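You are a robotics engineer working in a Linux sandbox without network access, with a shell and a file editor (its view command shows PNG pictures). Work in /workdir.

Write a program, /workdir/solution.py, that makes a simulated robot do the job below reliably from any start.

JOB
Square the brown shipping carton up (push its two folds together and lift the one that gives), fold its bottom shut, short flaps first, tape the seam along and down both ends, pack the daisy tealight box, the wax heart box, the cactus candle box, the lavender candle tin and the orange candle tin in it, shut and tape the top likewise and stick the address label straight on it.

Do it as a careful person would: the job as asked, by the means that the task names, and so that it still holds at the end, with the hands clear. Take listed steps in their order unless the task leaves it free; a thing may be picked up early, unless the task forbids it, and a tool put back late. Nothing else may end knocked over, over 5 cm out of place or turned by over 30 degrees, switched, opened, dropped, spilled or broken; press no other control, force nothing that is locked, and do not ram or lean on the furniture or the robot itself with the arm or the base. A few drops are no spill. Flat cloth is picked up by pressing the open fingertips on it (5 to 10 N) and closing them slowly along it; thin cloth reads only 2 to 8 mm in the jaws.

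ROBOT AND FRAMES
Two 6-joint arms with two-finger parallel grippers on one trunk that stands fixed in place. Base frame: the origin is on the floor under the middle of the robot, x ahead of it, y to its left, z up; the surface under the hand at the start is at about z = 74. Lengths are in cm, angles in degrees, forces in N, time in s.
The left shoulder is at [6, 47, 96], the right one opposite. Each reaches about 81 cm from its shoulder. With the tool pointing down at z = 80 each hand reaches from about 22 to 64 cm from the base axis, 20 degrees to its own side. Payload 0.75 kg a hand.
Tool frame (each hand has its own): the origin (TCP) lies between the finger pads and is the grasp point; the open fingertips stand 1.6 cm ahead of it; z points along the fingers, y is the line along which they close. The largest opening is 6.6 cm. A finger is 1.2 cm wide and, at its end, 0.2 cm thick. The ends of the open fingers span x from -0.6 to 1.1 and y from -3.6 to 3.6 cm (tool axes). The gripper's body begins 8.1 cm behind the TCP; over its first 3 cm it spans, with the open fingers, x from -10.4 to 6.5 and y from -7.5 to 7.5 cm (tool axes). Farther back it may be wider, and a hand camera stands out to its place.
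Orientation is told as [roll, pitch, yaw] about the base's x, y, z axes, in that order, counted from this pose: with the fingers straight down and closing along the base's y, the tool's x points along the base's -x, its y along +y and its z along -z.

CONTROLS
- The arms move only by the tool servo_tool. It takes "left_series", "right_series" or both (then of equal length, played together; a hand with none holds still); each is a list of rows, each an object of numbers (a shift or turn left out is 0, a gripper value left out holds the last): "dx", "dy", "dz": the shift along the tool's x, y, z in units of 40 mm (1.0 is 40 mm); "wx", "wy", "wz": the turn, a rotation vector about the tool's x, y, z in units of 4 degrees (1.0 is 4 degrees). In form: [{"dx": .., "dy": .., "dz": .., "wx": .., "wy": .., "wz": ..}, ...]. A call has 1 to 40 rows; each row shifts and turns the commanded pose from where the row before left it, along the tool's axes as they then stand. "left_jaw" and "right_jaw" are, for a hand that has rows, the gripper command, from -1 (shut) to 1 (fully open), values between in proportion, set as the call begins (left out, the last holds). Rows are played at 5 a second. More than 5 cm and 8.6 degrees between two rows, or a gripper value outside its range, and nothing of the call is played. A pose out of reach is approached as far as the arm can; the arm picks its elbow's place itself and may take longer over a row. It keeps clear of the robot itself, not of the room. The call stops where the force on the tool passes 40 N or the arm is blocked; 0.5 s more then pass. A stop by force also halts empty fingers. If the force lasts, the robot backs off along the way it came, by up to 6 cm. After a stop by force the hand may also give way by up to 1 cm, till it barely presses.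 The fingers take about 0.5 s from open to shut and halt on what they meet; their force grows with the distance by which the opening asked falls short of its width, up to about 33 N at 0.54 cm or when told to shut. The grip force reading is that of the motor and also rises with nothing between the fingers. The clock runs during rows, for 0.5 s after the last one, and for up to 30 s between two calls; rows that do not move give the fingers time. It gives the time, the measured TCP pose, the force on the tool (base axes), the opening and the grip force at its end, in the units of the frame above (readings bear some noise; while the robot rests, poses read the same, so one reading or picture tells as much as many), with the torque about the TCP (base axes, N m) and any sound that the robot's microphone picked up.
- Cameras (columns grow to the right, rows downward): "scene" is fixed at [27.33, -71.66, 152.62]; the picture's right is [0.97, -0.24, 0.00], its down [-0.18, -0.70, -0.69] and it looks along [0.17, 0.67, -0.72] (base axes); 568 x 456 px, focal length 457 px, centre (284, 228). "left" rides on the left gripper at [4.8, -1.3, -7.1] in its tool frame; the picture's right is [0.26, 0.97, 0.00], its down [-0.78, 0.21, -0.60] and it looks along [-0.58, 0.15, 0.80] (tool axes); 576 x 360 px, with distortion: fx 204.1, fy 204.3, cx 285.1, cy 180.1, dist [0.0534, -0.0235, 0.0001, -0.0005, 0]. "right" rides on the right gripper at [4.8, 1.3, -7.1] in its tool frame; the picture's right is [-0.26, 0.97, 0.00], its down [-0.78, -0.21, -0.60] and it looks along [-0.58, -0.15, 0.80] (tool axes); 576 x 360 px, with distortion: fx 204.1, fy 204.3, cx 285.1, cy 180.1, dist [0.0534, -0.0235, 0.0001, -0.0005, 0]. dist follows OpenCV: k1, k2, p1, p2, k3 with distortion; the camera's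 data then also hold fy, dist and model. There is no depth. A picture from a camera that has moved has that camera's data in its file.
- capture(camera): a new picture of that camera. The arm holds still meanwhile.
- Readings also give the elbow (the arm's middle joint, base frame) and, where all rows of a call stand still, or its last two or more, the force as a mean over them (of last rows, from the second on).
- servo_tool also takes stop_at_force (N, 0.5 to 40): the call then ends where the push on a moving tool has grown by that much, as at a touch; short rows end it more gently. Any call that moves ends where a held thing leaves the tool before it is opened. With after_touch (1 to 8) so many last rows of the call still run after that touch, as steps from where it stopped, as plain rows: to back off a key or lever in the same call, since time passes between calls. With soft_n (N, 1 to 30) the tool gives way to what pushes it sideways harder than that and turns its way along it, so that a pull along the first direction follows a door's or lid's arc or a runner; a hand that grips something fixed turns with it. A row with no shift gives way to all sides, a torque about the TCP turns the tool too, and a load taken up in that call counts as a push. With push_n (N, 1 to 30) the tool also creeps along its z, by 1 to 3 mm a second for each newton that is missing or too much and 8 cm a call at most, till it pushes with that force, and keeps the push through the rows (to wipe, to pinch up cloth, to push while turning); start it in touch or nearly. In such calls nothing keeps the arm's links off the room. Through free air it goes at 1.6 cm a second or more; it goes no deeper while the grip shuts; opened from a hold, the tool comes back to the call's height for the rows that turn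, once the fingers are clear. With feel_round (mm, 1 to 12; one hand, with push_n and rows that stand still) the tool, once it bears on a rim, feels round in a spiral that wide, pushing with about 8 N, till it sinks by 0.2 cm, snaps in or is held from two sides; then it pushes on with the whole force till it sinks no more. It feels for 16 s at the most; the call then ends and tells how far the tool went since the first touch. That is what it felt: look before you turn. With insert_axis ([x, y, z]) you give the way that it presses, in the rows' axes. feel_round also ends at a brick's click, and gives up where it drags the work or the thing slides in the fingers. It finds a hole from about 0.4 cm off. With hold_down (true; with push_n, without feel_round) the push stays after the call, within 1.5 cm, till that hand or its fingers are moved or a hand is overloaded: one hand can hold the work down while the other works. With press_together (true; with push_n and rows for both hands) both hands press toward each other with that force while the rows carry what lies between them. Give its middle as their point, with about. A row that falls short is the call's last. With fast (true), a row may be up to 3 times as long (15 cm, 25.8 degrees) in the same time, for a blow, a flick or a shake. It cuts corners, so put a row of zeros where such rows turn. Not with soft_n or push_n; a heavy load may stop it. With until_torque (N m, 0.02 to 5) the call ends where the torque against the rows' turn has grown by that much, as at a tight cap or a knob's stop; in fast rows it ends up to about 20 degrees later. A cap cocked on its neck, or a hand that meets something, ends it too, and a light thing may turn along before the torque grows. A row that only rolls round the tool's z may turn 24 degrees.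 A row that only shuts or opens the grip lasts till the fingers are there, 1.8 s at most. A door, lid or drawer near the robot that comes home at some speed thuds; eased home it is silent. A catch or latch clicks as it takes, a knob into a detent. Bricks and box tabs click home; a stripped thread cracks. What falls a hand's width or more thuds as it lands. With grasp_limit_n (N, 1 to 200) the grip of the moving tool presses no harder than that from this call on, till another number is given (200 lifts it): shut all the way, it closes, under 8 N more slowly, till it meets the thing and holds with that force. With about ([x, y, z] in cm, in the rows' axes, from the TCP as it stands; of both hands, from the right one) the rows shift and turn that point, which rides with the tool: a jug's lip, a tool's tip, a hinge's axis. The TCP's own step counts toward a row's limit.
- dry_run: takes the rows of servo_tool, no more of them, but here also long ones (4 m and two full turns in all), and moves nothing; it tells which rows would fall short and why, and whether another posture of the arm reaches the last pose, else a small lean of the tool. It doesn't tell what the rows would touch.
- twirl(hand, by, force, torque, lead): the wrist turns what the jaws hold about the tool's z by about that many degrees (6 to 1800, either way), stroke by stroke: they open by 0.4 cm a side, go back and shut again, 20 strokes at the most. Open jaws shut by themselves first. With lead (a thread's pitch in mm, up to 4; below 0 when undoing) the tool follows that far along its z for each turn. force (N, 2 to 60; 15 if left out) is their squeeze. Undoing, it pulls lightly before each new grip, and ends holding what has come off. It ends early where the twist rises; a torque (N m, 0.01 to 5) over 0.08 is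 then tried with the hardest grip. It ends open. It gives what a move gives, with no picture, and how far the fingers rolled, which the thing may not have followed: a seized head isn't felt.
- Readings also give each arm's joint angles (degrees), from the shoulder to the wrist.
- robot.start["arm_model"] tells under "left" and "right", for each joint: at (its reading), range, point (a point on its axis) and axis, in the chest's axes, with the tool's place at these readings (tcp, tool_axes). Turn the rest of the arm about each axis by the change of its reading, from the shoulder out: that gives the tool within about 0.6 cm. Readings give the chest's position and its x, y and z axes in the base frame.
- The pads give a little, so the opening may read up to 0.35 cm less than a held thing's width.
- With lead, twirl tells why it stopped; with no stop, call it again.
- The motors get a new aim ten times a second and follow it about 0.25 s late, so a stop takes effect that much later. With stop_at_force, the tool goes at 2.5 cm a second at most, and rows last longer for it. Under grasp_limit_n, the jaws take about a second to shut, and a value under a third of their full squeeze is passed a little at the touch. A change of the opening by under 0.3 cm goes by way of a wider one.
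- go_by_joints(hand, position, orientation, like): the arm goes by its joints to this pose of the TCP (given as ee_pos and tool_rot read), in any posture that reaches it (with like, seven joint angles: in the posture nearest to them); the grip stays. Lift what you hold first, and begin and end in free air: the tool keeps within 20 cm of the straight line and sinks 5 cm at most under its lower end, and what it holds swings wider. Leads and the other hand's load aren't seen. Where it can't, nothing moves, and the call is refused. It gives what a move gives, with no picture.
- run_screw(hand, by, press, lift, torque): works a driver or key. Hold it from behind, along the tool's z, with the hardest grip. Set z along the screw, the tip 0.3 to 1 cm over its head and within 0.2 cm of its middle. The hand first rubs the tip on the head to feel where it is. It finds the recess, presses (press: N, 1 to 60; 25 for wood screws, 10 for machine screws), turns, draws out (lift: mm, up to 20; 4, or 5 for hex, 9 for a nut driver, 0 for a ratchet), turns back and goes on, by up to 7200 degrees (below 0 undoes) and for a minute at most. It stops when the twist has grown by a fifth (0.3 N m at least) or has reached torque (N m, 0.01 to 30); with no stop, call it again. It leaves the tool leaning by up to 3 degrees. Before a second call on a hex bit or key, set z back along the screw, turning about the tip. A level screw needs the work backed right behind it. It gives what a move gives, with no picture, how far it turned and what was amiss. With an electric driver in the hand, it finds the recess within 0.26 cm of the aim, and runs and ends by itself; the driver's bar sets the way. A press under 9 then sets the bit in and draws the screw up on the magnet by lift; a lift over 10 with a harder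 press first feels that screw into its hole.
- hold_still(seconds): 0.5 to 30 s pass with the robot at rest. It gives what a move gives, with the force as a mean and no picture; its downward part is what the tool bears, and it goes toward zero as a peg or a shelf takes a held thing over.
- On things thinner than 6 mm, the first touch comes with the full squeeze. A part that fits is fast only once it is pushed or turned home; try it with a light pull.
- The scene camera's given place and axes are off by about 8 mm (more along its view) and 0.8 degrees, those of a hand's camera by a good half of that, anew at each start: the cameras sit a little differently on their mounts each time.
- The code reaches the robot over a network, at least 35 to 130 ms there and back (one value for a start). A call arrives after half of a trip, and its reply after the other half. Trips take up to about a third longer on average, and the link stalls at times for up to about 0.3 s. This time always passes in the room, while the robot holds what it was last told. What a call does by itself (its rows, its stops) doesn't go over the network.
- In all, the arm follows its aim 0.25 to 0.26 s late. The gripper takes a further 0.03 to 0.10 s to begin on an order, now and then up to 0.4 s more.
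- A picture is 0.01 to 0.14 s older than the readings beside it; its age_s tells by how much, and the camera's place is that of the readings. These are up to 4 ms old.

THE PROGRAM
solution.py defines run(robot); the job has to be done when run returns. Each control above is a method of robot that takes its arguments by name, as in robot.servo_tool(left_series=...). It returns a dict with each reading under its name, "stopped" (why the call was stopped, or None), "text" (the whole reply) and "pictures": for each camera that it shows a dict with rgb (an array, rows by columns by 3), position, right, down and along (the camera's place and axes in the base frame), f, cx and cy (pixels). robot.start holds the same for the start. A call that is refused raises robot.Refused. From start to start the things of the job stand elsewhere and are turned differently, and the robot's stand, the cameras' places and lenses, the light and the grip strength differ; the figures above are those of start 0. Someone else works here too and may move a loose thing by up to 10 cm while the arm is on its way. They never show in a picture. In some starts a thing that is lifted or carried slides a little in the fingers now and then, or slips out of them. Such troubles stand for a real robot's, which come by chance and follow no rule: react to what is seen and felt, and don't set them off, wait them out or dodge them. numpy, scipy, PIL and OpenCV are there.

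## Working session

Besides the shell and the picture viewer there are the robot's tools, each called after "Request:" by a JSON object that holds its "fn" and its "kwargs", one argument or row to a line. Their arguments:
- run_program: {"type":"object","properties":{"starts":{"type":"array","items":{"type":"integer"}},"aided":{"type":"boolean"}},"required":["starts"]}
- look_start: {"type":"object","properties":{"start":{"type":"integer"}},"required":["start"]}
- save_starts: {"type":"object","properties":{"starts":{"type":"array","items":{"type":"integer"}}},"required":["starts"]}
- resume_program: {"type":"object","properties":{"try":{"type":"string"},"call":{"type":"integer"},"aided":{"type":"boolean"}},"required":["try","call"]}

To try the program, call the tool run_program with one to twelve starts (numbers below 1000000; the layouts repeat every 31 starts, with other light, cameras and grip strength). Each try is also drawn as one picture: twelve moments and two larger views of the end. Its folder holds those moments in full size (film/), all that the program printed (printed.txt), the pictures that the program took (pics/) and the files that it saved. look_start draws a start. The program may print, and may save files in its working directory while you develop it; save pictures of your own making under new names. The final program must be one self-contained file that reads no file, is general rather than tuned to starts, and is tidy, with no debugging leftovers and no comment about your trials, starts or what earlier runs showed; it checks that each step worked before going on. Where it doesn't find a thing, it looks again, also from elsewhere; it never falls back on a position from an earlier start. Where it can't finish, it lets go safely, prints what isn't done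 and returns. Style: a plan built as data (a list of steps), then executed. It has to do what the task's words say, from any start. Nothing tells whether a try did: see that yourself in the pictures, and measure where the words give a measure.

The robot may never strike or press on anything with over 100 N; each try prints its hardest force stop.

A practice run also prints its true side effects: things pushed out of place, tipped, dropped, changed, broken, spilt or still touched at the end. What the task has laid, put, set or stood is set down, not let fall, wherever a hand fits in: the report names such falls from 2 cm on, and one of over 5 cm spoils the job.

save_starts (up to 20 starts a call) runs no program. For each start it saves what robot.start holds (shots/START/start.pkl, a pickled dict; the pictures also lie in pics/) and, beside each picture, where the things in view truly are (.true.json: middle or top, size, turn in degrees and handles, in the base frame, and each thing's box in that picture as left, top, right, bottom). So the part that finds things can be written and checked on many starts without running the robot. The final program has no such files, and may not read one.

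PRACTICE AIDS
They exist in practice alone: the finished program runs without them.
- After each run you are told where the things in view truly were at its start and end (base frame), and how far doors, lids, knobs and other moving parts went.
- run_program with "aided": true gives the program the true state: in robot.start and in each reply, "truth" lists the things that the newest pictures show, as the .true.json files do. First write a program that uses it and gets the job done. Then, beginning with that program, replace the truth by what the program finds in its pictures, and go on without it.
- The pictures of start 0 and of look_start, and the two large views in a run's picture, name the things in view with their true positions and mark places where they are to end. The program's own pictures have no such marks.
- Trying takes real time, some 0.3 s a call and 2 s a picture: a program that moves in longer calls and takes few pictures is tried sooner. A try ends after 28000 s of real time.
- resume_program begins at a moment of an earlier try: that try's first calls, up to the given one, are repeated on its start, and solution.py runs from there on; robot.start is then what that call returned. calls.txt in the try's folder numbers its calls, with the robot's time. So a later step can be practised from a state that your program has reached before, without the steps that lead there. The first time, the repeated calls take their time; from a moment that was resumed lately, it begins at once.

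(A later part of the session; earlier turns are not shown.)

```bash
    job.find(job.gun, job.look(job.right))


def check_tape(job):
    """See that the tape lies along the seam and on both ends."""
    views, pose = job.survey_carton(), job.carton.pose
    patches = {"seam": (Z, lattice(np.linspace(-11, 11, 12), (-1, 1), (TOP,))),
               "near end": (-X, lattice((-END,), (-1, 1), (2, 3, 4))), "far end": (X, lattice((END,), (-1, 1), (2, 3, 4)))}
    for name, (normal, points) in patches.items():
        facing = [view for view in views if unit(pose.local(view.pose.p) - points.mean(0)) @ normal > 0.25]
        votes = sum((view.votes(TAPE_BROWN, pose(points)) for view in facing), np.zeros(len(points)))
        log('   tape on', name, len(facing), (votes > 0).mean().round(2), (votes < 0).mean().round(2))


E
cat > src/i_goods.py <<'E'
# ---------------------------------------------------------------------------------------------------------------------
# Packing and labelling
# ---------------------------------------------------------------------------------------------------------------------

FLOOR = 0.7  # the height of the carton's floor above the table
PACKING_LEAN = 18


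def hover_over(job, arm, thing, hover, opening):
    """Bring a hand to its hover pose at a thing and look at the thing from there, following it if it has been moved."""
    for _ in range(4):
        expected = thing.pose
        job.body.travel(arm, hover(), job.obstacles(), opening)
        job.find(thing, job.look(arm, scene=False))
        if cdist(marks_on(thing.blocks()), marks_on(placed(thing.bulk, expected))).min(1).max() < 1.5:
            return
    raise Trouble(f"the {thing.name} keeps moving")


def release(job, arm, opening=WIDE, rise=9):
    job.body.set_jaws(arm, opening, 0.6)
    job.homes.pop(arm)
    arm.load = arm.load[:0]
    job.body.move(arm, arm.pose.shifted(rise * Z), speed=8)
    job.body.anchor(arm)


def leaning(headings, lean):
    """Attitudes with level jaws and the fingers leaning toward the headings."""
    return turn(Z, headings) @ turn(Y, -lean) @ POINTING_DOWN


def grasp_place(middles, attitudes):
    return middles + 0.55 * Z - attitudes @ vec(0.35, 0, 0.6)


def grasp_headings(good, yaw):
    return yaw + np.arange(0, 360, max(good.yaws.stop, 15))


def grasp_ease(job, arm, good, middles, attitudes):
    """How easily a hand comes down on a good, for stacks of places of the good and attitudes of the hand."""
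    places, obstacles = grasp_place(middles, attitudes), job.obstacles(good, TABLE_TOP)
    ease, q = job.body.ease(arm, places, attitudes, obstacles, WIDE)
    ease = np.minimum(ease, arm.comfort(*arm.solve(places + 9 * Z, attitudes)))
    return np.minimum(ease, AMPLE) - np.abs(q[:, 5]) / 600


def best_grasp(job, arm, good, leans):
    """The ease, lean and attitude of the best grasp on a good where it stands."""
    options = [(lean, axes) for lean in leans for axes in leaning(grasp_headings(good, good.pose.yaw), lean)]
    leans, attitudes = map(np.array, zip(*options))
    ease = grasp_ease(job, arm, good, good.pose.p, attitudes)
    best = (ease - np.abs(leans) / 80).argmax()
    return ease[best], leans[best], attitudes[best]


def pick_up(job, arm, good, leans):
    """Take a good off the table; returns the lean at which it is held."""
    body = job.body

    def grasp():
        axes = best_grasp(job, arm, good, leans)[2]
        return Pose(grasp_place(good.pose.p, axes), axes)

    hover_over(job, arm, good, lambda: grasp().shifted(9 * Z), WIDE)
    lean = min(leans, key=lambda option: abs(sin(option) + arm.pose.R[2, 0]))
    axes = min(leaning(grasp_headings(good, good.pose.yaw), lean), key=lambda option: angle_between(option, arm.pose.R))
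    pose = Pose(grasp_place(good.pose.p, axes), axes)
    body.settle(arm, pose.shifted((good.height + 1.3) * Z), speed=8)
    body.move(arm, pose.shifted((good.height - 0.7) * Z), speed=3)
    dbg(job, ('good', good, arm, 'down', lean), False)
    if body.lag(arm)[2] > 0.7:
        raise Trouble(f"a finger has come down on the {good.name}")
    body.move(arm, pose, speed=3)
    body.set_jaws(arm, 0, 0.6)
    if body.width(arm) < 3.5:
        body.set_jaws(arm, WIDE)
        raise Trouble(f"the hand has missed the {good.name}")
    job.homes[arm], arm.opening = pose, body.width(arm)
    corners = pose.local(marks_on(good.blocks())[::5])
    arm.load = np.c_[corners, np.full(len(corners), 0.3)]
    body.move(arm, pose.shifted(7 * Z), speed=8)
    body.anchor(arm)
    dbg(job, ('good', good, arm, 'up', lean), False)
    return lean


def hand_over(job, good):
    """With the left hand, move a good to a free spot that the right hand reaches."""
    body, left, right = job.body, job.left, job.right
    job.rest(right)
    lean = pick_up(job, left, good, (0, 10, -10, 20, -20, 30, 40))
    spots = lattice(np.arange(job.edge + 5, 54, 1.5), np.arange(-8, 15, 1.5), (good.pose.p[2],))
    spots = spots[gap_to(job.obstacles(good, TABLE_TOP), spots[:, None], 0) > 3]
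    headings = np.arange(0, 360, 15)
    middles, turns = np.repeat(spots, len(headings), 0), np.tile(headings, len(spots))
    outline = marks_on(good.bulk)[::3] @ np.swapaxes(turn(Z, turns), 1, 2)
    room = gap_to(job.obstacles(good, TABLE_TOP), middles[:, None] + outline, 0.5)
    giving = np.minimum(room, grasp_ease(job, left, good, middles, leaning(turns, lean))).reshape(len(spots), -1)
    left.q, held = REST_POSTURES[0], left.q
    taking = grasp_ease(job, right, good, middles, leaning(turns, PACKING_LEAN)).reshape(len(spots), -1)
    left.q = held
    taking = np.max([np.roll(taking, shift, 1) for shift in grasp_headings(good, 0) // 15], 0)
    best = (np.minimum(giving, taking) + 0.1 * (giving + taking)).argmax()
    log('   spot', middles[best], turns[best], giving.ravel()[best].round(1), taking.ravel()[best].round(1))
    axes = leaning(turns[best], lean)
    pose = Pose(grasp_place(middles[best], axes), axes)
    body.travel(left, pose.shifted(6 * Z), job.obstacles(good))
    body.move(left, pose.shifted(1.5 * Z), pose, speed=4)
    good.pose = level(*middles[best], turns[best])
    release(job, left)


def lower_in(job, good, landing, resting):
    """Lower the good in the right hand into the carton at one spot, slide it on to another and set it down."""
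    body, right, pose = job.body, job.right, job.carton.pose
    axes = leaning(pose.yaw - 90, PACKING_LEAN)

    def over(spot, height):
        return Pose(grasp_place(vec(*pose(*spot, 0)[:2], TABLE + FLOOR + good.height + height), axes), axes)

    entry = (0, landing[1])
    body.travel(right, over(entry, 13), job.obstacles(good))
    job.confirm_carton()
    body.move(right, over(entry, 5.5), speed=8)
    body.settle(right, over(landing, 4.5), 0.3)
    body.move(right, over(landing, 0.7), over(resting, 0.7), over(resting, 0), speed=4)
    dbg(job, ('good', good, right, 'in', 0))
    release(job, right, min(body.width(right) + 1, WIDE), 2 * good.height)
    good.pose = None


def shove_to_end(job, good, spot):
    """Push a flat box that lies across the carton up to the end wall, to leave the middle free."""
    body, right, pose = job.body, job.right, job.carton.pose
    side, half_width = np.sign(spot[0]), good.bulk[0].half[1]
    inward, height = -side * pose.R[:, 0], TABLE + FLOOR + 1.2 - pose.p[2]
    points = [pose(side * x, spot[1], z) for x, z in ((abs(spot[0]) - half_width - 1.2, height + 3),
                                                       (abs(spot[0]) - half_width - 1.2, height),
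                                                       (HALF_LENGTH - 2 * half_width - 0.4, height))]
    options = ATTITUDES[(angle_between(ATTITUDES, right.pose.R) < 50) & (ATTITUDES[..., 2] @ inward < 0.1)]
    cost = angle_between(options, right.pose.R) / 100
    stages = [Stage(touching(point, inward, options), options, job.obstacles(TABLE_TOP, job.carton)
                    + job.carton.blocks()[:8], cost) for point in points]
    attitudes, e = choose_attitudes(right, stages, SHUT)
    log('   shove', round(e, 1))
    above, behind, home = (touch(point, inward, axes) for point, axes in zip(points, attitudes))
    body.set_jaws(right, SHUT)
    body.move(right, above, behind, home)
    dbg(job, ('good', good, right, 'shoved', 0), False)
    body.move(right, above)


def pack(job, index, landing, resting, shove=False):
    body, right, good = job.body, job.right, job.goods[index]
    job.rest(job.left)
    if best_grasp(job, right, good, (PACKING_LEAN,))[0] < 0.5:
        hand_over(job, good)
        job.rest(job.left)
    pick_up(job, right, good, (PACKING_LEAN,))
    lower_in(job, good, landing, resting)
    if shove:
        shove_to_end(job, good, resting)
    pose = job.carton.pose
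    axes = leaning(pose.yaw - 90, PACKING_LEAN)
    body.move(right, Pose(pose(0, -1, 5), axes), Pose(pose(0, 1, 13), axes), speed=8)
    body.set_jaws(right, WIDE)
    body.anchor(right)
    floor = pose(lattice(np.arange(-10, 10.1), np.arange(-6, 6.1), (TABLE + FLOOR + good.height - pose.p[2],)))
    seen = find_thing(job.look(right, scene=False), good, floor)
    log('   packed at', seen and pose.local(seen.p))


def take_label(job):
    """Pinch the label's free end with the left hand and draw it off the feeder."""
    body, left, feeder = job.body, job.left, job.feeder

    def pinch(x, z):
        return fingertip_at(feeder.pose(x, 0, z), axes_along(feeder.pose.R @ vec(cos(35), 0, -sin(35)), -Z))

    job.rest(job.right)
    job.face(left, feeder.pose.p, 12)
    job.find(feeder, job.look(left))
    body.travel(left, pinch(-7.5, 0.6), job.obstacles(), 3)
    body.settle(left, pinch(-6.7, 0.2))
    body.move(left, pinch(-3.9, -0.1), speed=3)
    body.set_jaws(left, 0, 0.8)
    body.move(left, pinch(-5, 1), pinch(-7, 4), pinch(-9, 9), speed=3)
    body.anchor(left)
    left.load = np.array([(0, 0, 5, 4), (0, 0, 9, 4)])
    dbg(job, 'label up')


def stick_label(job):
    """Lay the label along the carton beside the seam, far end first, and press it on with the right hand."""
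    body, left, right, pose = job.body, job.left, job.right, job.carton.pose
    along, aside, far_end, free_length = pose.R[:, 0], 4.1, -5.0, 9.5
    laying = axes_along(-along - 0.75 * Z, -Z)
    pressing = min((axes_along(0.7 * along - Z, side * pose.R[:, 1]) for side in SIDES),
                   key=lambda axes: abs(right.solve(pose(0, aside, TOP), axes)[0][5]))

    def dab(x, height=0.0, force=0.0):
        return touch(pose(x, aside, TOP + height), Z, pressing, force)

    body.travel(left, fingertip_at(pose(far_end + 5.2, aside, TOP + 11), laying), job.obstacles())
    body.travel(right, dab(far_end - 7, 4).pose, job.obstacles(), 4.5)
    job.confirm_carton()
    dbg(job, 'label over', False)
    body.move(left, *(fingertip_at(pose(far_end + free_length * cos(angle), aside, TOP + free_length * sin(angle)), laying)
                      for angle in (55, 40, 25, 12, 4)), speed=3)
    body.move(right, dab(far_end + 1.7, 2), dab(far_end + 1.7), dab(far_end + 1.7, force=8))
    dbg(job, 'label laid')
    body.set_jaws(left, 1)
    left.load = left.load[:0]
    body.move(left, left.pose.shifted(4 * along + 1.5 * Z), speed=2)
    body.move(left, left.pose.shifted(9 * along + 5 * Z))
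    for last, x in itertools.pairwise(far_end + vec(1.7, 4.4, 7.1, 9.8)):
        body.move(right, dab(last, 1.5), dab(x, 1.5), dab(x), dab(x, force=8))
    body.move(right, dab(x, 6))
    for arm in body.arms:
        body.anchor(arm)
    dbg(job, 'label done')


E
cat > src/j_plan.py <<'E'
# ---------------------------------------------------------------------------------------------------------------------
# The plan
# ---------------------------------------------------------------------------------------------------------------------

@dataclass
class Step:
    what: str
    action: object
    arguments: tuple = ()
    tries: int = 3


def clear_hands(job):
    job.rest(job.left, job.right)


PLAN = [
    Step("calibrate the arms on the flat carton", learn_arms),
    Step("find the things on the table", survey_table),
    Step("square the carton up", square_up),
    Step("stand the carton bottom up", stand_bottom_up),
    Step("fold the bottom's short flaps", fold_short_flaps),
    Step("fold the bottom's long flaps", fold_long_flaps),
    Step("tape the bottom", tape_seam),
    Step("put the tape gun back", return_gun),
    Step("check the bottom's tape", check_tape),
    Step("turn the carton upright", turn_upright),
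    Step("open the top wide", open_wide),
    Step("pack the daisy tealight box", pack, (0, (1, -2.3), (2.8, -2.5), True)),
    Step("pack the wax heart box", pack, (1, (-1, -2.6), (-2.8, -2.8), True)),
    Step("pack the cactus candle box", pack, (2, (-1, -2.5), (-3.2, -5.2))),
    Step("pack the lavender candle tin", pack, (3, (2.8, 0), (3.3, -5.2))),
    Step("pack the orange candle tin", pack, (4, (0.3, 1.7), (0.3, 1.7))),
    Step("bring the carton back to its working place", bring_to, (-15, WORKING_YAW)),
    Step("fold the top's short flaps", fold_short_flaps),
    Step("fold the top's long flaps", fold_long_flaps),
    Step("tape the top", tape_seam),
    Step("put the tape gun back", return_gun),
    Step("check the top's tape", check_tape),
    Step("take the address label", take_label),
    Step("stick the address label on", stick_label),
    Step("take the hands clear", clear_hands),
]
E
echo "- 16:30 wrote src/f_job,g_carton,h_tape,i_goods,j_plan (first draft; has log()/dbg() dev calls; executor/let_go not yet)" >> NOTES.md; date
```

```text
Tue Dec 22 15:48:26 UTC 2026
```

```bash
cd /workdir && ls && wc -l src/*.py dev/*.py
```

```text
dev
pics
runs
shots
solution.py
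src
start0
tmp
   140 src/a_geometry.py
   120 src/b_arm.py
   262 src/c_motion.py
   155 src/d_things.py
   220 src/e_vision.py
   166 src/f_job.py
   260 src/g_carton.py
   150 src/h_tape.py
   225 src/i_goods.py
    43 src/j_plan.py
    62 dev/cal1.py
    27 dev/cal2.py
    16 dev/cal3.py
    41 dev/camu.py
   146 dev/core.py
   162 dev/core2.py
    25 dev/e1.py
    15 dev/e10.py
     7 dev/e11.py
    13 dev/e12.py
    33 dev/e13.py
    29 dev/e2.py
    28 dev/e3.py
    35 dev/e4.py
    19 dev/e5.py
    22 dev/e6.py
    15 dev/e7.py
    17 dev/e8.py
     6 dev/e9.py
    11 dev/gunrec.py
    60 dev/harness.py
    67 dev/lib0.py
    15 dev/mock.py
    12 dev/mock2.py
    15 dev/mont.py
    26 dev/steps.py
    25 dev/x1.py
    10 dev/x2.py
     8 dev/x3.py
     5 dev/x4.py
  2713 total
```

```bash
cd /workdir && cat src/a_geometry.py src/b_arm.py
```

```text
"""Erect a flat shipping carton, tape its bottom, pack five goods, tape the top and stick the label on.

Lengths are in cm, angles in degrees, forces in N and torques in N m. PLAN, at the end of the file, lists the steps.
"""
import functools
import itertools
from dataclasses import dataclass, field, replace

import cv2
import numpy as np
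from scipy.ndimage import map_coordinates
from scipy.spatial.distance import cdist
from scipy.spatial.transform import Rotation


class Trouble(Exception):
    """A step did not work out."""


# ---------------------------------------------------------------------------------------------------------------------
# Geometry
# ---------------------------------------------------------------------------------------------------------------------

X, Y, Z = np.eye(3)
SIDES = (1, -1)
TABLE = 74.0


def vec(*values):
    return np.array(values, float)


def unit(a):
    return a / np.linalg.norm(a, axis=-1, keepdims=True)


def sin(degrees):
    return np.sin(np.radians(degrees))


def cos(degrees):
    return np.cos(np.radians(degrees))


def atan2(y, x):
    return np.degrees(np.arctan2(y, x))


def wrap(degrees, period=360):
    return (degrees + period / 2) % period - period / 2


def turn(axis, degrees):
    """The rotation about an axis; a stack of rotations for an array of angles."""
    x, y, z = axis / np.sqrt(axis @ axis)
    skew = np.array([[0, -z, y], [z, 0, -x], [-y, x, 0]])
    angle = np.asarray(degrees, float)[..., None, None]
    return np.eye(3) + sin(angle) * skew + (1 - cos(angle)) * (skew @ skew)


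def from_rotvec(degrees):
    return Rotation.from_rotvec(np.radians(degrees)).as_matrix()


def to_rotvec(axes):
    return np.degrees(Rotation.from_matrix(axes).as_rotvec())


def angle_between(a, b):
    """The angle of the turn between two sets of axes, or stacks of them."""
    return np.degrees(np.arccos(np.clip(((a * b).sum((-1, -2)) - 1) / 2, -1, 1)))


def axes_along(z, y):
    """Axes with the given z and a y as near as can be to the given one."""
    z = unit(z)
    y = unit(y - z * (z @ y))
    return np.c_[np.cross(y, z), y, z]


class Pose:
    """A place p and axes R. Poses compose with @; called with points, a pose carries them out of its own frame."""

    def __init__(self, p=(0, 0, 0), R=np.eye(3)):
        self.p, self.R = np.array(p, float), np.array(R, float)

    def __matmul__(self, other):
        return Pose(self(other.p), self.R @ other.R)

    def __call__(self, *points):
        return self.p + np.asarray(points[0] if len(points) == 1 else points, float) @ self.R.T

    def local(self, points):
        return (points - self.p) @ self.R

    def inverse(self):
        return Pose(-self.p @ self.R, self.R.T)

    def shifted(self, by):
        return Pose(self.p + by, self.R)

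    def toward(self, other, share):
        return Pose(self.p + share * (other.p - self.p), self.R @ from_rotvec(share * to_rotvec(self.R.T @ other.R)))

    @property
    def yaw(self):
        return atan2(self.R[1, 0], self.R[0, 0])


def level(x, y, z, yaw):
    return Pose((x, y, z), turn(Z, yaw))


@dataclass(eq=False)
class Block:
    """A box-shaped obstacle."""
    pose: Pose
    half: tuple

    def distance(self, points):
        beyond = np.abs(self.pose.local(points)) - self.half
        outside = np.maximum(beyond, 0)
        inside = np.minimum(np.maximum(np.maximum(beyond[..., 0], beyond[..., 1]), beyond[..., 2]), 0)
        return np.sqrt(np.einsum("...i,...i", outside, outside)) + inside

    def pierced(self, eye, points):
        """Whether the lines of sight from an eye through points meet the block."""
        origin, rays = self.pose.local(eye), (points - eye) @ self.pose.R + 1e-9
        middle, half = -origin / rays, np.abs(self.half / rays)
        return np.maximum((middle - half).max(-1), 0) < (middle + half).min(-1)


def placed(blocks, pose):
    return [Block(pose @ block.pose, block.half) for block in blocks]


def lattice(*ticks):
    return np.stack(np.meshgrid(*ticks, indexing="ij"), -1).reshape(-1, len(ticks)).astype(float)


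# ---------------------------------------------------------------------------------------------------------------------
# The arms: kinematics, hull, softness
# ---------------------------------------------------------------------------------------------------------------------

UPPER_ARM, FOREARM, HAND, ELBOW_KINK = 30.59, 30.0, 20.0, 11.3
REACH = 59.8
JOINT_LOW, JOINT_HIGH = vec(-80, -60, 20, -168, -100, -168), vec(120, 69, 172, 168, 122, 168)
STIFFNESS = vec(2.0, 2.7, 4.5, 1.3, 1.0, 0.3)  # N m per degree
FINGERTIP, WIDE, SHUT = 1.6, 6.6, 0.3
POINTING_DOWN = np.diag([-1.0, 1.0, -1.0])


def fingertip_at(point, axes, x=0.25, y=0.0):
    """The tool pose that puts a place on the line of the fingertips at a point."""
    return Pose(point - axes @ vec(x, y, FINGERTIP), axes)


class Arm:
    """One arm. Joint angles and poses are true ones: readings plus the errors that calibration has found."""

    def __init__(self, name):
        self.name = name
        self.sign = 1 if name == "right" else -1
        self.zero_error = np.zeros(6)
        self.base_error = np.zeros(3)
        self.q = np.zeros(6)          # where the joints are meant to be
        self.give = np.zeros(6)       # how far beyond that they are commanded, in order to press
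        self.rubbing = np.zeros(6)    # which way each joint's friction is loaded, from -1 to 1
        self.command = Pose()         # the pose that the robot was last told, in its own reckoning
        self.opening = WIDE
        self.load = np.zeros((0, 4))  # balls (x, y, z, radius) that cover the held thing, in the tool frame

    @property
    def shoulder(self):
        return vec(6, -47 * self.sign, 96) + self.base_error

    def links(self, q):
        """Elbow, wrist and tool axes for joint angles, or for a stack of them."""
        waist = turn(Z, self.sign * q[..., 0])
        elbow = self.shoulder + UPPER_ARM * (waist @ turn(Y, q[..., 1] + ELBOW_KINK))[..., 2]
        forearm = waist @ turn(Y, q[..., 1] + q[..., 2])
        tool = forearm @ turn(Z, self.sign * q[..., 3]) @ turn(Y, q[..., 4]) @ turn(Z, self.sign * q[..., 5])
        return elbow, elbow + FOREARM * forearm[..., 2], tool

    def pose_at(self, q):
        _, wrist, tool = self.links(q)
        return Pose(wrist + HAND * tool[:, 2], tool)

    @property
    def pose(self):
        return self.pose_at(self.q)

    def solve(self, p, R):
        """Joint angles, with the wrist bent downward, and the shoulder-to-wrist distance for stacks of tool poses."""
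        wrist = p - HAND * R[..., 2] - self.shoulder
        stretch = np.linalg.norm(wrist, axis=-1)
        heading = atan2(wrist[..., 1], wrist[..., 0])
        bend = np.degrees(np.arccos(np.clip(
            (stretch ** 2 - UPPER_ARM ** 2 - FOREARM ** 2) / (2 * UPPER_ARM * FOREARM), -1, 1)))
        lean = (atan2(np.hypot(wrist[..., 0], wrist[..., 1]), wrist[..., 2])
                - atan2(FOREARM * sin(bend), UPPER_ARM + FOREARM * cos(bend)))
        rest = np.swapaxes(turn(Z, heading) @ turn(Y, lean + bend), -1, -2) @ R
        return np.stack([self.sign * heading, lean - ELBOW_KINK, bend + ELBOW_KINK,
                         self.sign * atan2(rest[..., 1, 2], rest[..., 0, 2]),
                         np.degrees(np.arccos(np.clip(rest[..., 2, 2], -1, 1))),
                         self.sign * atan2(rest[..., 2, 1], -rest[..., 2, 0])], -1), stretch

    def joints_for(self, pose, like=None):
        """Joint angles for a pose; with like, in that one of the wrist's two postures which is nearer to these."""
        q, stretch = self.solve(pose.p, pose.R)
        if like is not None:
            flipped = vec(*q[:3], wrap(q[3] + 180), -q[4], wrap(q[5] + 180))
            q = min(q, flipped, key=lambda option: np.abs(option - like).sum())
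        if stretch > REACH or (q < JOINT_LOW).any() or (q > JOINT_HIGH).any():
            raise Trouble(f"the {self.name} arm does not reach {pose.p.round(1)} (joints {q.round()})")
        return q

    @staticmethod
    def comfort(q, stretch):
        """How far postures are from the arm's limits and from a straight wrist, on the scale of a clearance."""
        wrist_limit = np.where(np.abs(q[..., 5]) > 125, 100, 120)
        return np.min([(REACH - 0.3 - stretch) * 0.7, (68 - q[..., 1]) / 3, (150 - np.abs(q[..., 3])) / 8,
                       (q[..., 4] - 10) / 8, (wrist_limit - q[..., 4]) / 5, (165 - np.abs(q[..., 5])) / 8], 0)

    def give_for(self, q, force, moment):
        """How far beyond q the joints must be commanded for the tool to exert a force and a moment."""
        _, wrist, tool = self.links(q + np.r_[np.zeros((1, 6)), np.eye(6) * 0.01])
        places = (wrist + HAND * tool[..., 2]) / 100
        work = (places[1:] - places[0]) @ force + np.radians(to_rotvec(tool[1:] @ tool[0].T)) @ moment
        return work / np.radians(0.01) / STIFFNESS

    def command_for(self, q):
        """The pose to tell the robot so that the joints, which sag and stick, come to rest at q."""
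        elbow, wrist, tool = self.links(q)
        outward = turn(Z, self.sign * q[0])[:, 0]
        weight = (0.079 * (elbow - self.shoulder) + 0.113 * (wrist - self.shoulder) + 0.74 * tool[:, 2]) @ outward
        friction = vec(0.12, 0.65 + 0.11 * abs(weight), 0.5, 0.25, 0.3, 0.3)
        sag = vec(0, -0.2 * weight, 0.1, 0, -0.15, 0)
        return self.pose_at(q - self.zero_error + sag + friction * self.rubbing).shifted(-self.base_error)

    def hand_balls(self, opening):
        """Balls (x, y, z, radius) that cover the hand, in the tool frame."""
        finger = [(0.25, 0.2, 0.9, 0.7), (0.2, 0.5, -1.3, 1.0), (0.1, 0.9, -3.5, 1.5), (-1.2, 1.3, -6, 1.5),
                  (1.2, 1.3, -6, 1.5)]
        fingers = [(x, side * (opening / 2 + y), z, radius) for x, y, z, radius in finger for side in SIDES]
        rail = [(x, y, -9.3, 1.7) for x in (-2, 2) for y in (-6, -3, 0, 3, 6)]
        bracket = [(x, y, z, 1.8) for x, z in ((-8, -12.2), (-10.2, -11.3)) for y in (-1.2, 1.2)]
        rest = [(-5, 0, -12.3, 2.4), (4.9, 1.3 * self.sign, -8.4, 1.8), (0, 0, -13, 3.2), (0, 0, -17, 3.4),
                (0, 0, -20, 3.6)]
        return np.array(fingers + rail + bracket + rest)

    def hull(self, q, balls):
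        """Centres and radii of balls that cover the hand and the arm, for a stack of joint angles."""
        elbow, wrist, tool = self.links(q)
        hand = wrist[:, None] + (balls[:, :3] + HAND * Z) @ np.swapaxes(tool, 1, 2)
        shares = np.linspace(0, 1, 7)[1:, None]
        forearm = wrist[:, None] + (elbow - wrist)[:, None] * shares
        return np.concatenate([hand, forearm], 1), np.r_[balls[:, 3], 3, 3, 3, 3.5, 4, 5]
```

```bash
cd /workdir && cat src/c_motion.py
```

```text
# ---------------------------------------------------------------------------------------------------------------------
# Moving
# ---------------------------------------------------------------------------------------------------------------------

ROWS_PER_SECOND, ROWS_PER_CALL = 5, 40
AMPLE = 1.5  # a gap beyond which more room is of no further use
ATTITUDES = np.array([turn(Z, heading) @ turn(Y, lean) @ turn(Z, roll - heading) @ POINTING_DOWN
                      for lean in range(0, 91, 6)
                      for heading in np.linspace(0, 360, max(1, int(40 * sin(lean))), endpoint=False)
                      for roll in range(0, 360, 15)])


@dataclass
class Press:
    """A waypoint at which the tool is to exert a force and a moment."""
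    pose: Pose
    force: np.ndarray = field(default_factory=lambda: np.zeros(3))
    moment: np.ndarray = field(default_factory=lambda: np.zeros(3))


def gap_to(obstacles, centres, radii):
    """The least gap, as far as it matters, between balls and obstacles, for each set of centres."""
    gap = np.full(centres.shape[:-1], 12.0)
    low, high = centres.reshape(-1, 3).min(0), centres.reshape(-1, 3).max(0)
    for block in obstacles:
        extent = np.abs(block.pose.R) @ block.half + 9
        if (block.pose.p + extent > low).all() and (block.pose.p - extent < high).all():
            gap = np.minimum(gap, block.distance(centres))
    return (gap - radii).min(-1)


def touching(point, normal, axes, opening=0.0):
    """The tool's place, or a stack of places, at which the foremost corner of its fingertips meets a surface."""
    proud = 0.6 * np.abs(axes[..., 0] @ normal) + (opening / 2 + 0.2) * np.abs(axes[..., 1] @ normal)
    return point + proud[..., None] * normal - axes @ vec(0.25, 0, FINGERTIP)


def touch(point, normal, axes, force=0.0):
    """The waypoint at which the fingertips push square on a surface."""
    return Press(Pose(touching(point, normal, axes), axes), -force * normal)


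def astride(line, normal, leans=range(-75, 76, 5)):
    """The attitudes that put both fingertips on a line in a surface."""
    return np.array([turn(line, lean) @ axes_along(-normal, side * line) for side in SIDES for lean in leans])


@dataclass
class Stage:
    """A moment of a stroke: the tool poses that would serve, what is in the way, and a cost for each pose."""
    places: np.ndarray
    attitudes: np.ndarray
    obstacles: list
    cost: np.ndarray = 0.0


def choose_attitudes(arm, stages, opening):
    """One attitude for each stage, with room for the hand, easy postures and little turning; and the least ease."""
    balls = arm.hand_balls(opening)
    balls[:, 3] -= np.clip(1.5 + 0.2 * balls[:, 2], 0, 2) + (balls[:, 2] > 0)
    trail = []
    for stage in stages:
        q, stretch = arm.solve(stage.places, stage.attitudes)
        ease = np.minimum(arm.comfort(q, stretch), AMPLE)
        near = np.flatnonzero(ease > ease.max() - 3)
        q, cost = q[near], np.broadcast_to(stage.cost, len(ease))[near]
        ease = np.minimum(ease[near], gap_to(stage.obstacles, *arm.hull(q, balls)))
        cost = cost + (AMPLE - ease) * (1 + AMPLE - ease) + np.abs(q[:, [3, 5]]).sum(1) / 2000
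        kept = np.flatnonzero(cost < cost.min() + 6)
        kept = kept[np.argsort(cost[kept])[:1200]]
        q, ease, cost, attitudes, before = q[kept], ease[kept], cost[kept], stage.attitudes[near[kept]], None
        if trail:
            last_q, _, last_cost, last_attitudes, _ = trail[-1]
            total = (last_cost + 5 * cdist(attitudes.reshape(-1, 9), last_attitudes.reshape(-1, 9), "sqeuclidean")
                     + np.maximum(cdist(q, last_q, "chebyshev") - 50, 0) / 4)
            before, cost = total.argmin(1), cost + total.min(1)
        trail.append((q, ease, cost, attitudes, before))
    index, chosen, least = np.argmin(trail[-1][2]), [], AMPLE
    for _, ease, _, attitudes, before in reversed(trail):
        chosen.insert(0, attitudes[index])
        least = min(least, ease[index])
        index = None if before is None else before[index]
    return chosen, least


def attitude_at(value, keys, attitudes):
    """The attitude at a value between rising keys."""
    mark = np.interp(value, keys, np.arange(len(keys)))
    return Pose(R=attitudes[int(mark)]).toward(Pose(R=attitudes[int(np.ceil(mark))]), mark % 1).R


class Body:
    """Both arms and the link to the robot."""

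    def __init__(self, robot):
        self.robot = robot
        self.reading = robot.start
        self.heard = ""
        self.left, self.right = self.arms = Arm("left"), Arm("right")
        for arm in self.arms:
            arm.q = self.joints(arm)
            droop = arm.q[[1, 2, 4]].sum() - 180
            arm.command = Pose(arm.pose_at(arm.q - droop * vec(0, 0.78, 0.22, 0, 0, 0)).p, POINTING_DOWN)

    def other(self, arm):
        return self.left if arm is self.right else self.right

    def joints(self, arm):
        return np.delete(self.reading[f"{arm.name}_joint angles"], 2) + arm.zero_error

    def tool(self, arm):
        """Where the tool truly is."""
        return arm.pose_at(self.joints(arm))

    def width(self, arm):
        return self.reading[f"{arm.name}_grip_width"]

    def play(self, tracks, jaws=None, **options):
        """Send each arm along its track, a list of (joint angles, give) with one entry a row."""
        commands = {}
        for arm, track in tracks.items():
            commands[arm] = [arm.command]
            for q, give in track:
                arm.rubbing = np.clip(arm.rubbing + (q - arm.q) / 0.25, -1, 1)
                arm.q, arm.give = q, give
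                commands[arm].append(arm.command_for(q + give))
            arm.command = commands[arm][-1]
        steps = {arm: [a.inverse() @ b for a, b in zip(poses, poses[1:])] for arm, poses in commands.items()}
        rows = {arm: [] for arm in tracks}
        for together in zip(*steps.values()):
            parts = 1 + int(max(max(np.linalg.norm(s.p) / 4.9, angle_between(s.R, np.eye(3)) / 8.4) for s in together))
            for arm, step in zip(steps, together):
                poses = [Pose().toward(step, part / parts) for part in range(parts + 1)]
                for a, b in zip(poses, poses[1:]):
                    row = np.r_[a.local(b.p), to_rotvec(a.R.T @ b.R)] / 4
                    rows[arm].append(dict(zip(("dx", "dy", "dz", "wx", "wy", "wz"), row.tolist())))
        for arm, opening in (jaws or {}).items():
            arm.opening = opening
            options[f"{arm.name}_jaw"] = float(np.clip(2 * opening / WIDE - 1, -1, 1))
        self.heard = ""
        for begin in range(0, max(map(len, rows.values())), ROWS_PER_CALL):
            series = {f"{arm.name}_series": row[begin:begin + ROWS_PER_CALL] for arm, row in rows.items()}
            self.reading = self.robot.servo_tool(**series, **options)
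            text = self.reading["text"]
            self.heard += " ".join(line for line in text.split("\n") if line.startswith("heard"))
            if self.reading["stopped"] or "out of reach" in text:
                for arm in tracks:
                    arm.rubbing = np.zeros(6)
                    self.anchor(arm)
                raise Trouble(f"a move ended early: {self.reading['stopped'] or 'out of reach'}")

    def anchor(self, arm):
        """Take the arm, which must hang free, to be meant where it is. This cancels drift in the commanded pose."""
        arm.q, arm.give = self.joints(arm), np.zeros(6)
        arm.command = arm.command_for(arm.q)

    def stroke(self, paths, speed=5.0, turn_rate=30.0, dwell=0.0, **options):
        """Move tools in step along straight lines through waypoints, each a Pose or a Press, and dwell at the last."""
        tracks = {arm: [(arm.q, arm.give)] for arm in paths}
        for waypoints in zip(*paths.values()):
            goals = [goal if isinstance(goal, Press) else Press(goal) for goal in waypoints]
            starts = [arm.pose_at(tracks[arm][-1][0]) for arm in paths]
            seconds = max(max(np.linalg.norm(goal.pose.p - start.p) / speed,
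                              angle_between(goal.pose.R, start.R) / turn_rate) for goal, start in zip(goals, starts))
            ends = [arm.give_for(arm.joints_for(goal.pose, tracks[arm][-1][0]), goal.force, goal.moment)
                    for arm, goal in zip(paths, goals)]
            seconds = max(seconds, *(np.abs(end - tracks[arm][-1][1]).max() / 3 for arm, end in zip(paths, ends)))
            shares = np.linspace(0, 1, 2 + int(seconds * ROWS_PER_SECOND))[1:]
            for arm, start, goal, end in zip(paths, starts, goals, ends):
                give = tracks[arm][-1][1]
                for share in shares:
                    q = arm.joints_for(start.toward(goal.pose, share), tracks[arm][-1][0])
                    tracks[arm].append((q, give + share * (end - give)))
        rest = round(dwell * ROWS_PER_SECOND)
        self.play({arm: track[1:] + track[-1:] * rest for arm, track in tracks.items()}, **options)

    def move(self, arm, *waypoints, **options):
        self.stroke({arm: waypoints}, **options)

    def together(self, *moments, **options):
        """Move both tools through moments, each a waypoint for either arm."""
        self.stroke({arm: [moment[arm] for moment in moments] for arm in self.arms}, **options)

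    def settle(self, arm, pose, tolerance=0.2, **options):
        """Move to a pose in free air, and make up for what the soft joints leave over."""
        for _ in range(3):
            self.move(arm, pose, **options)
            self.anchor(arm)
            if np.linalg.norm(arm.pose.p - pose.p) < tolerance:
                break

    def lag(self, arm):
        """How far the tool is from where it is meant to be."""
        return self.tool(arm).p - arm.pose.p

    def set_jaws(self, arm, opening, seconds=0.4, **options):
        self.play({arm: [(arm.q, arm.give)] * round(seconds * ROWS_PER_SECOND)}, {arm: opening}, **options)

    def clearance(self, arm, q, obstacles, opening):
        """The least gap around the arm and its load, the other arm included, for a stack of joint angles."""
        other = self.other(arm)
        centres, radii = arm.hull(q, np.r_[arm.hand_balls(opening), arm.load])
        (theirs,), their_radii = other.hull(other.q[None], np.r_[other.hand_balls(other.opening), other.load])
        apart = (cdist(centres.reshape(-1, 3), theirs) - their_radii).min(1).reshape(centres.shape[:2])
        return np.minimum(gap_to(obstacles, centres, radii), (apart - radii).min(1))

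    def ease(self, arm, places, attitudes, obstacles, opening):
        """For a stack of tool poses, the lesser of comfort and clearance, and the joint angles."""
        q, stretch = arm.solve(places, attitudes)
        ease = arm.comfort(q, stretch)
        usable = ease > 0
        if usable.any():
            ease[usable] = np.minimum(ease[usable], self.clearance(arm, q[usable], obstacles, opening))
        return ease, q

    def route(self, arm, goal, obstacles, opening, room=2.5):
        """Joint angles to pass on the way to goal, found by jiggling two via points until the way is clear."""
        weights = vec(1, 1, 0.8, 0.35, 0.35, 0.25)
        at_start, at_goal = self.clearance(arm, np.array([arm.q, goal]), obstacles, opening)

        def judge(vias):
            nodes = np.array([arm.q, *vias, goal])
            marks = np.r_[0, np.cumsum(np.linalg.norm(np.diff(nodes, axis=0) * weights, axis=1))]
            along = np.linspace(0, marks[-1], int(marks[-1] / 2) + 3)
            q = np.array([np.interp(along, marks, joint) for joint in nodes.T]).T
            needed = np.minimum(room, np.minimum(at_start + 0.15 * along, at_goal + 0.15 * along[::-1]) - 0.1)
            lack = np.maximum(needed - self.clearance(arm, q, obstacles, opening), 0)
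            return marks[-1] + 40 * lack.max() + 3 * lack.sum(), (lack - 0.6 * np.maximum(needed, 0.8)).max(), lack.max()

        chance = np.random.default_rng(0)
        straight = np.array([arm.q + (goal - arm.q) * share for share in (0.25, 0.75)])
        for raised in (0, 15, 30, 45):
            best = straight - raised * vec(0, 1, 0.3, 0, 0, 0)
            verdict = judge(best)
            for attempt in range(400):
                if verdict[2] == 0 and (attempt == 0 or attempt > 100):
                    break
                jiggle = chance.normal(size=(chance.choice([1, 2]), 6)) * chance.choice([2, 5, 12]) / weights ** 0.7
                vias = np.clip(best + jiggle * (chance.random((2, 1)) < 0.75),
                               (-60, -45, 30, -160, 12, -165), (100, 66, 165, 160, 110, 165))
                if (rival := judge(vias)) < verdict:
                    best, verdict = vias, rival
            if verdict[1] <= 0:
                return [*best, goal]
        raise Trouble(f"no clear way for the {arm.name} arm")

    def travel(self, arm, goal, obstacles, opening=None, speed=18.0):
        """Go through free air to a pose or to joint angles."""
        goal = arm.joints_for(goal) if isinstance(goal, Pose) else goal
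        nodes = [arm.q, *self.route(arm, goal, obstacles, arm.opening if opening is None else opening)]
        fine = np.concatenate([np.linspace(a, b, 30) for a, b in zip(nodes, nodes[1:])])
        _, wrist, tool = arm.links(fine)
        seconds = np.max([np.linalg.norm(np.diff(wrist + HAND * tool[..., 2], axis=0), axis=1) / speed,
                          angle_between(tool[1:], tool[:-1]) / 38, np.abs(np.diff(fine, axis=0)).max(1) / 60], 0)
        rows = np.r_[0, np.cumsum(seconds)] * ROWS_PER_SECOND
        pace = np.r_[0.35, 0.7, np.ones(int(rows[-1])), 0.6, 0.25]
        times = np.cumsum(pace) / pace.sum() * rows[-1]
        track = np.array([np.interp(times, rows, joint) for joint in fine.T]).T
        self.play({arm: [(q, np.zeros(6)) for q in track]}, None if opening is None else {arm: opening})
        self.anchor(arm)
```

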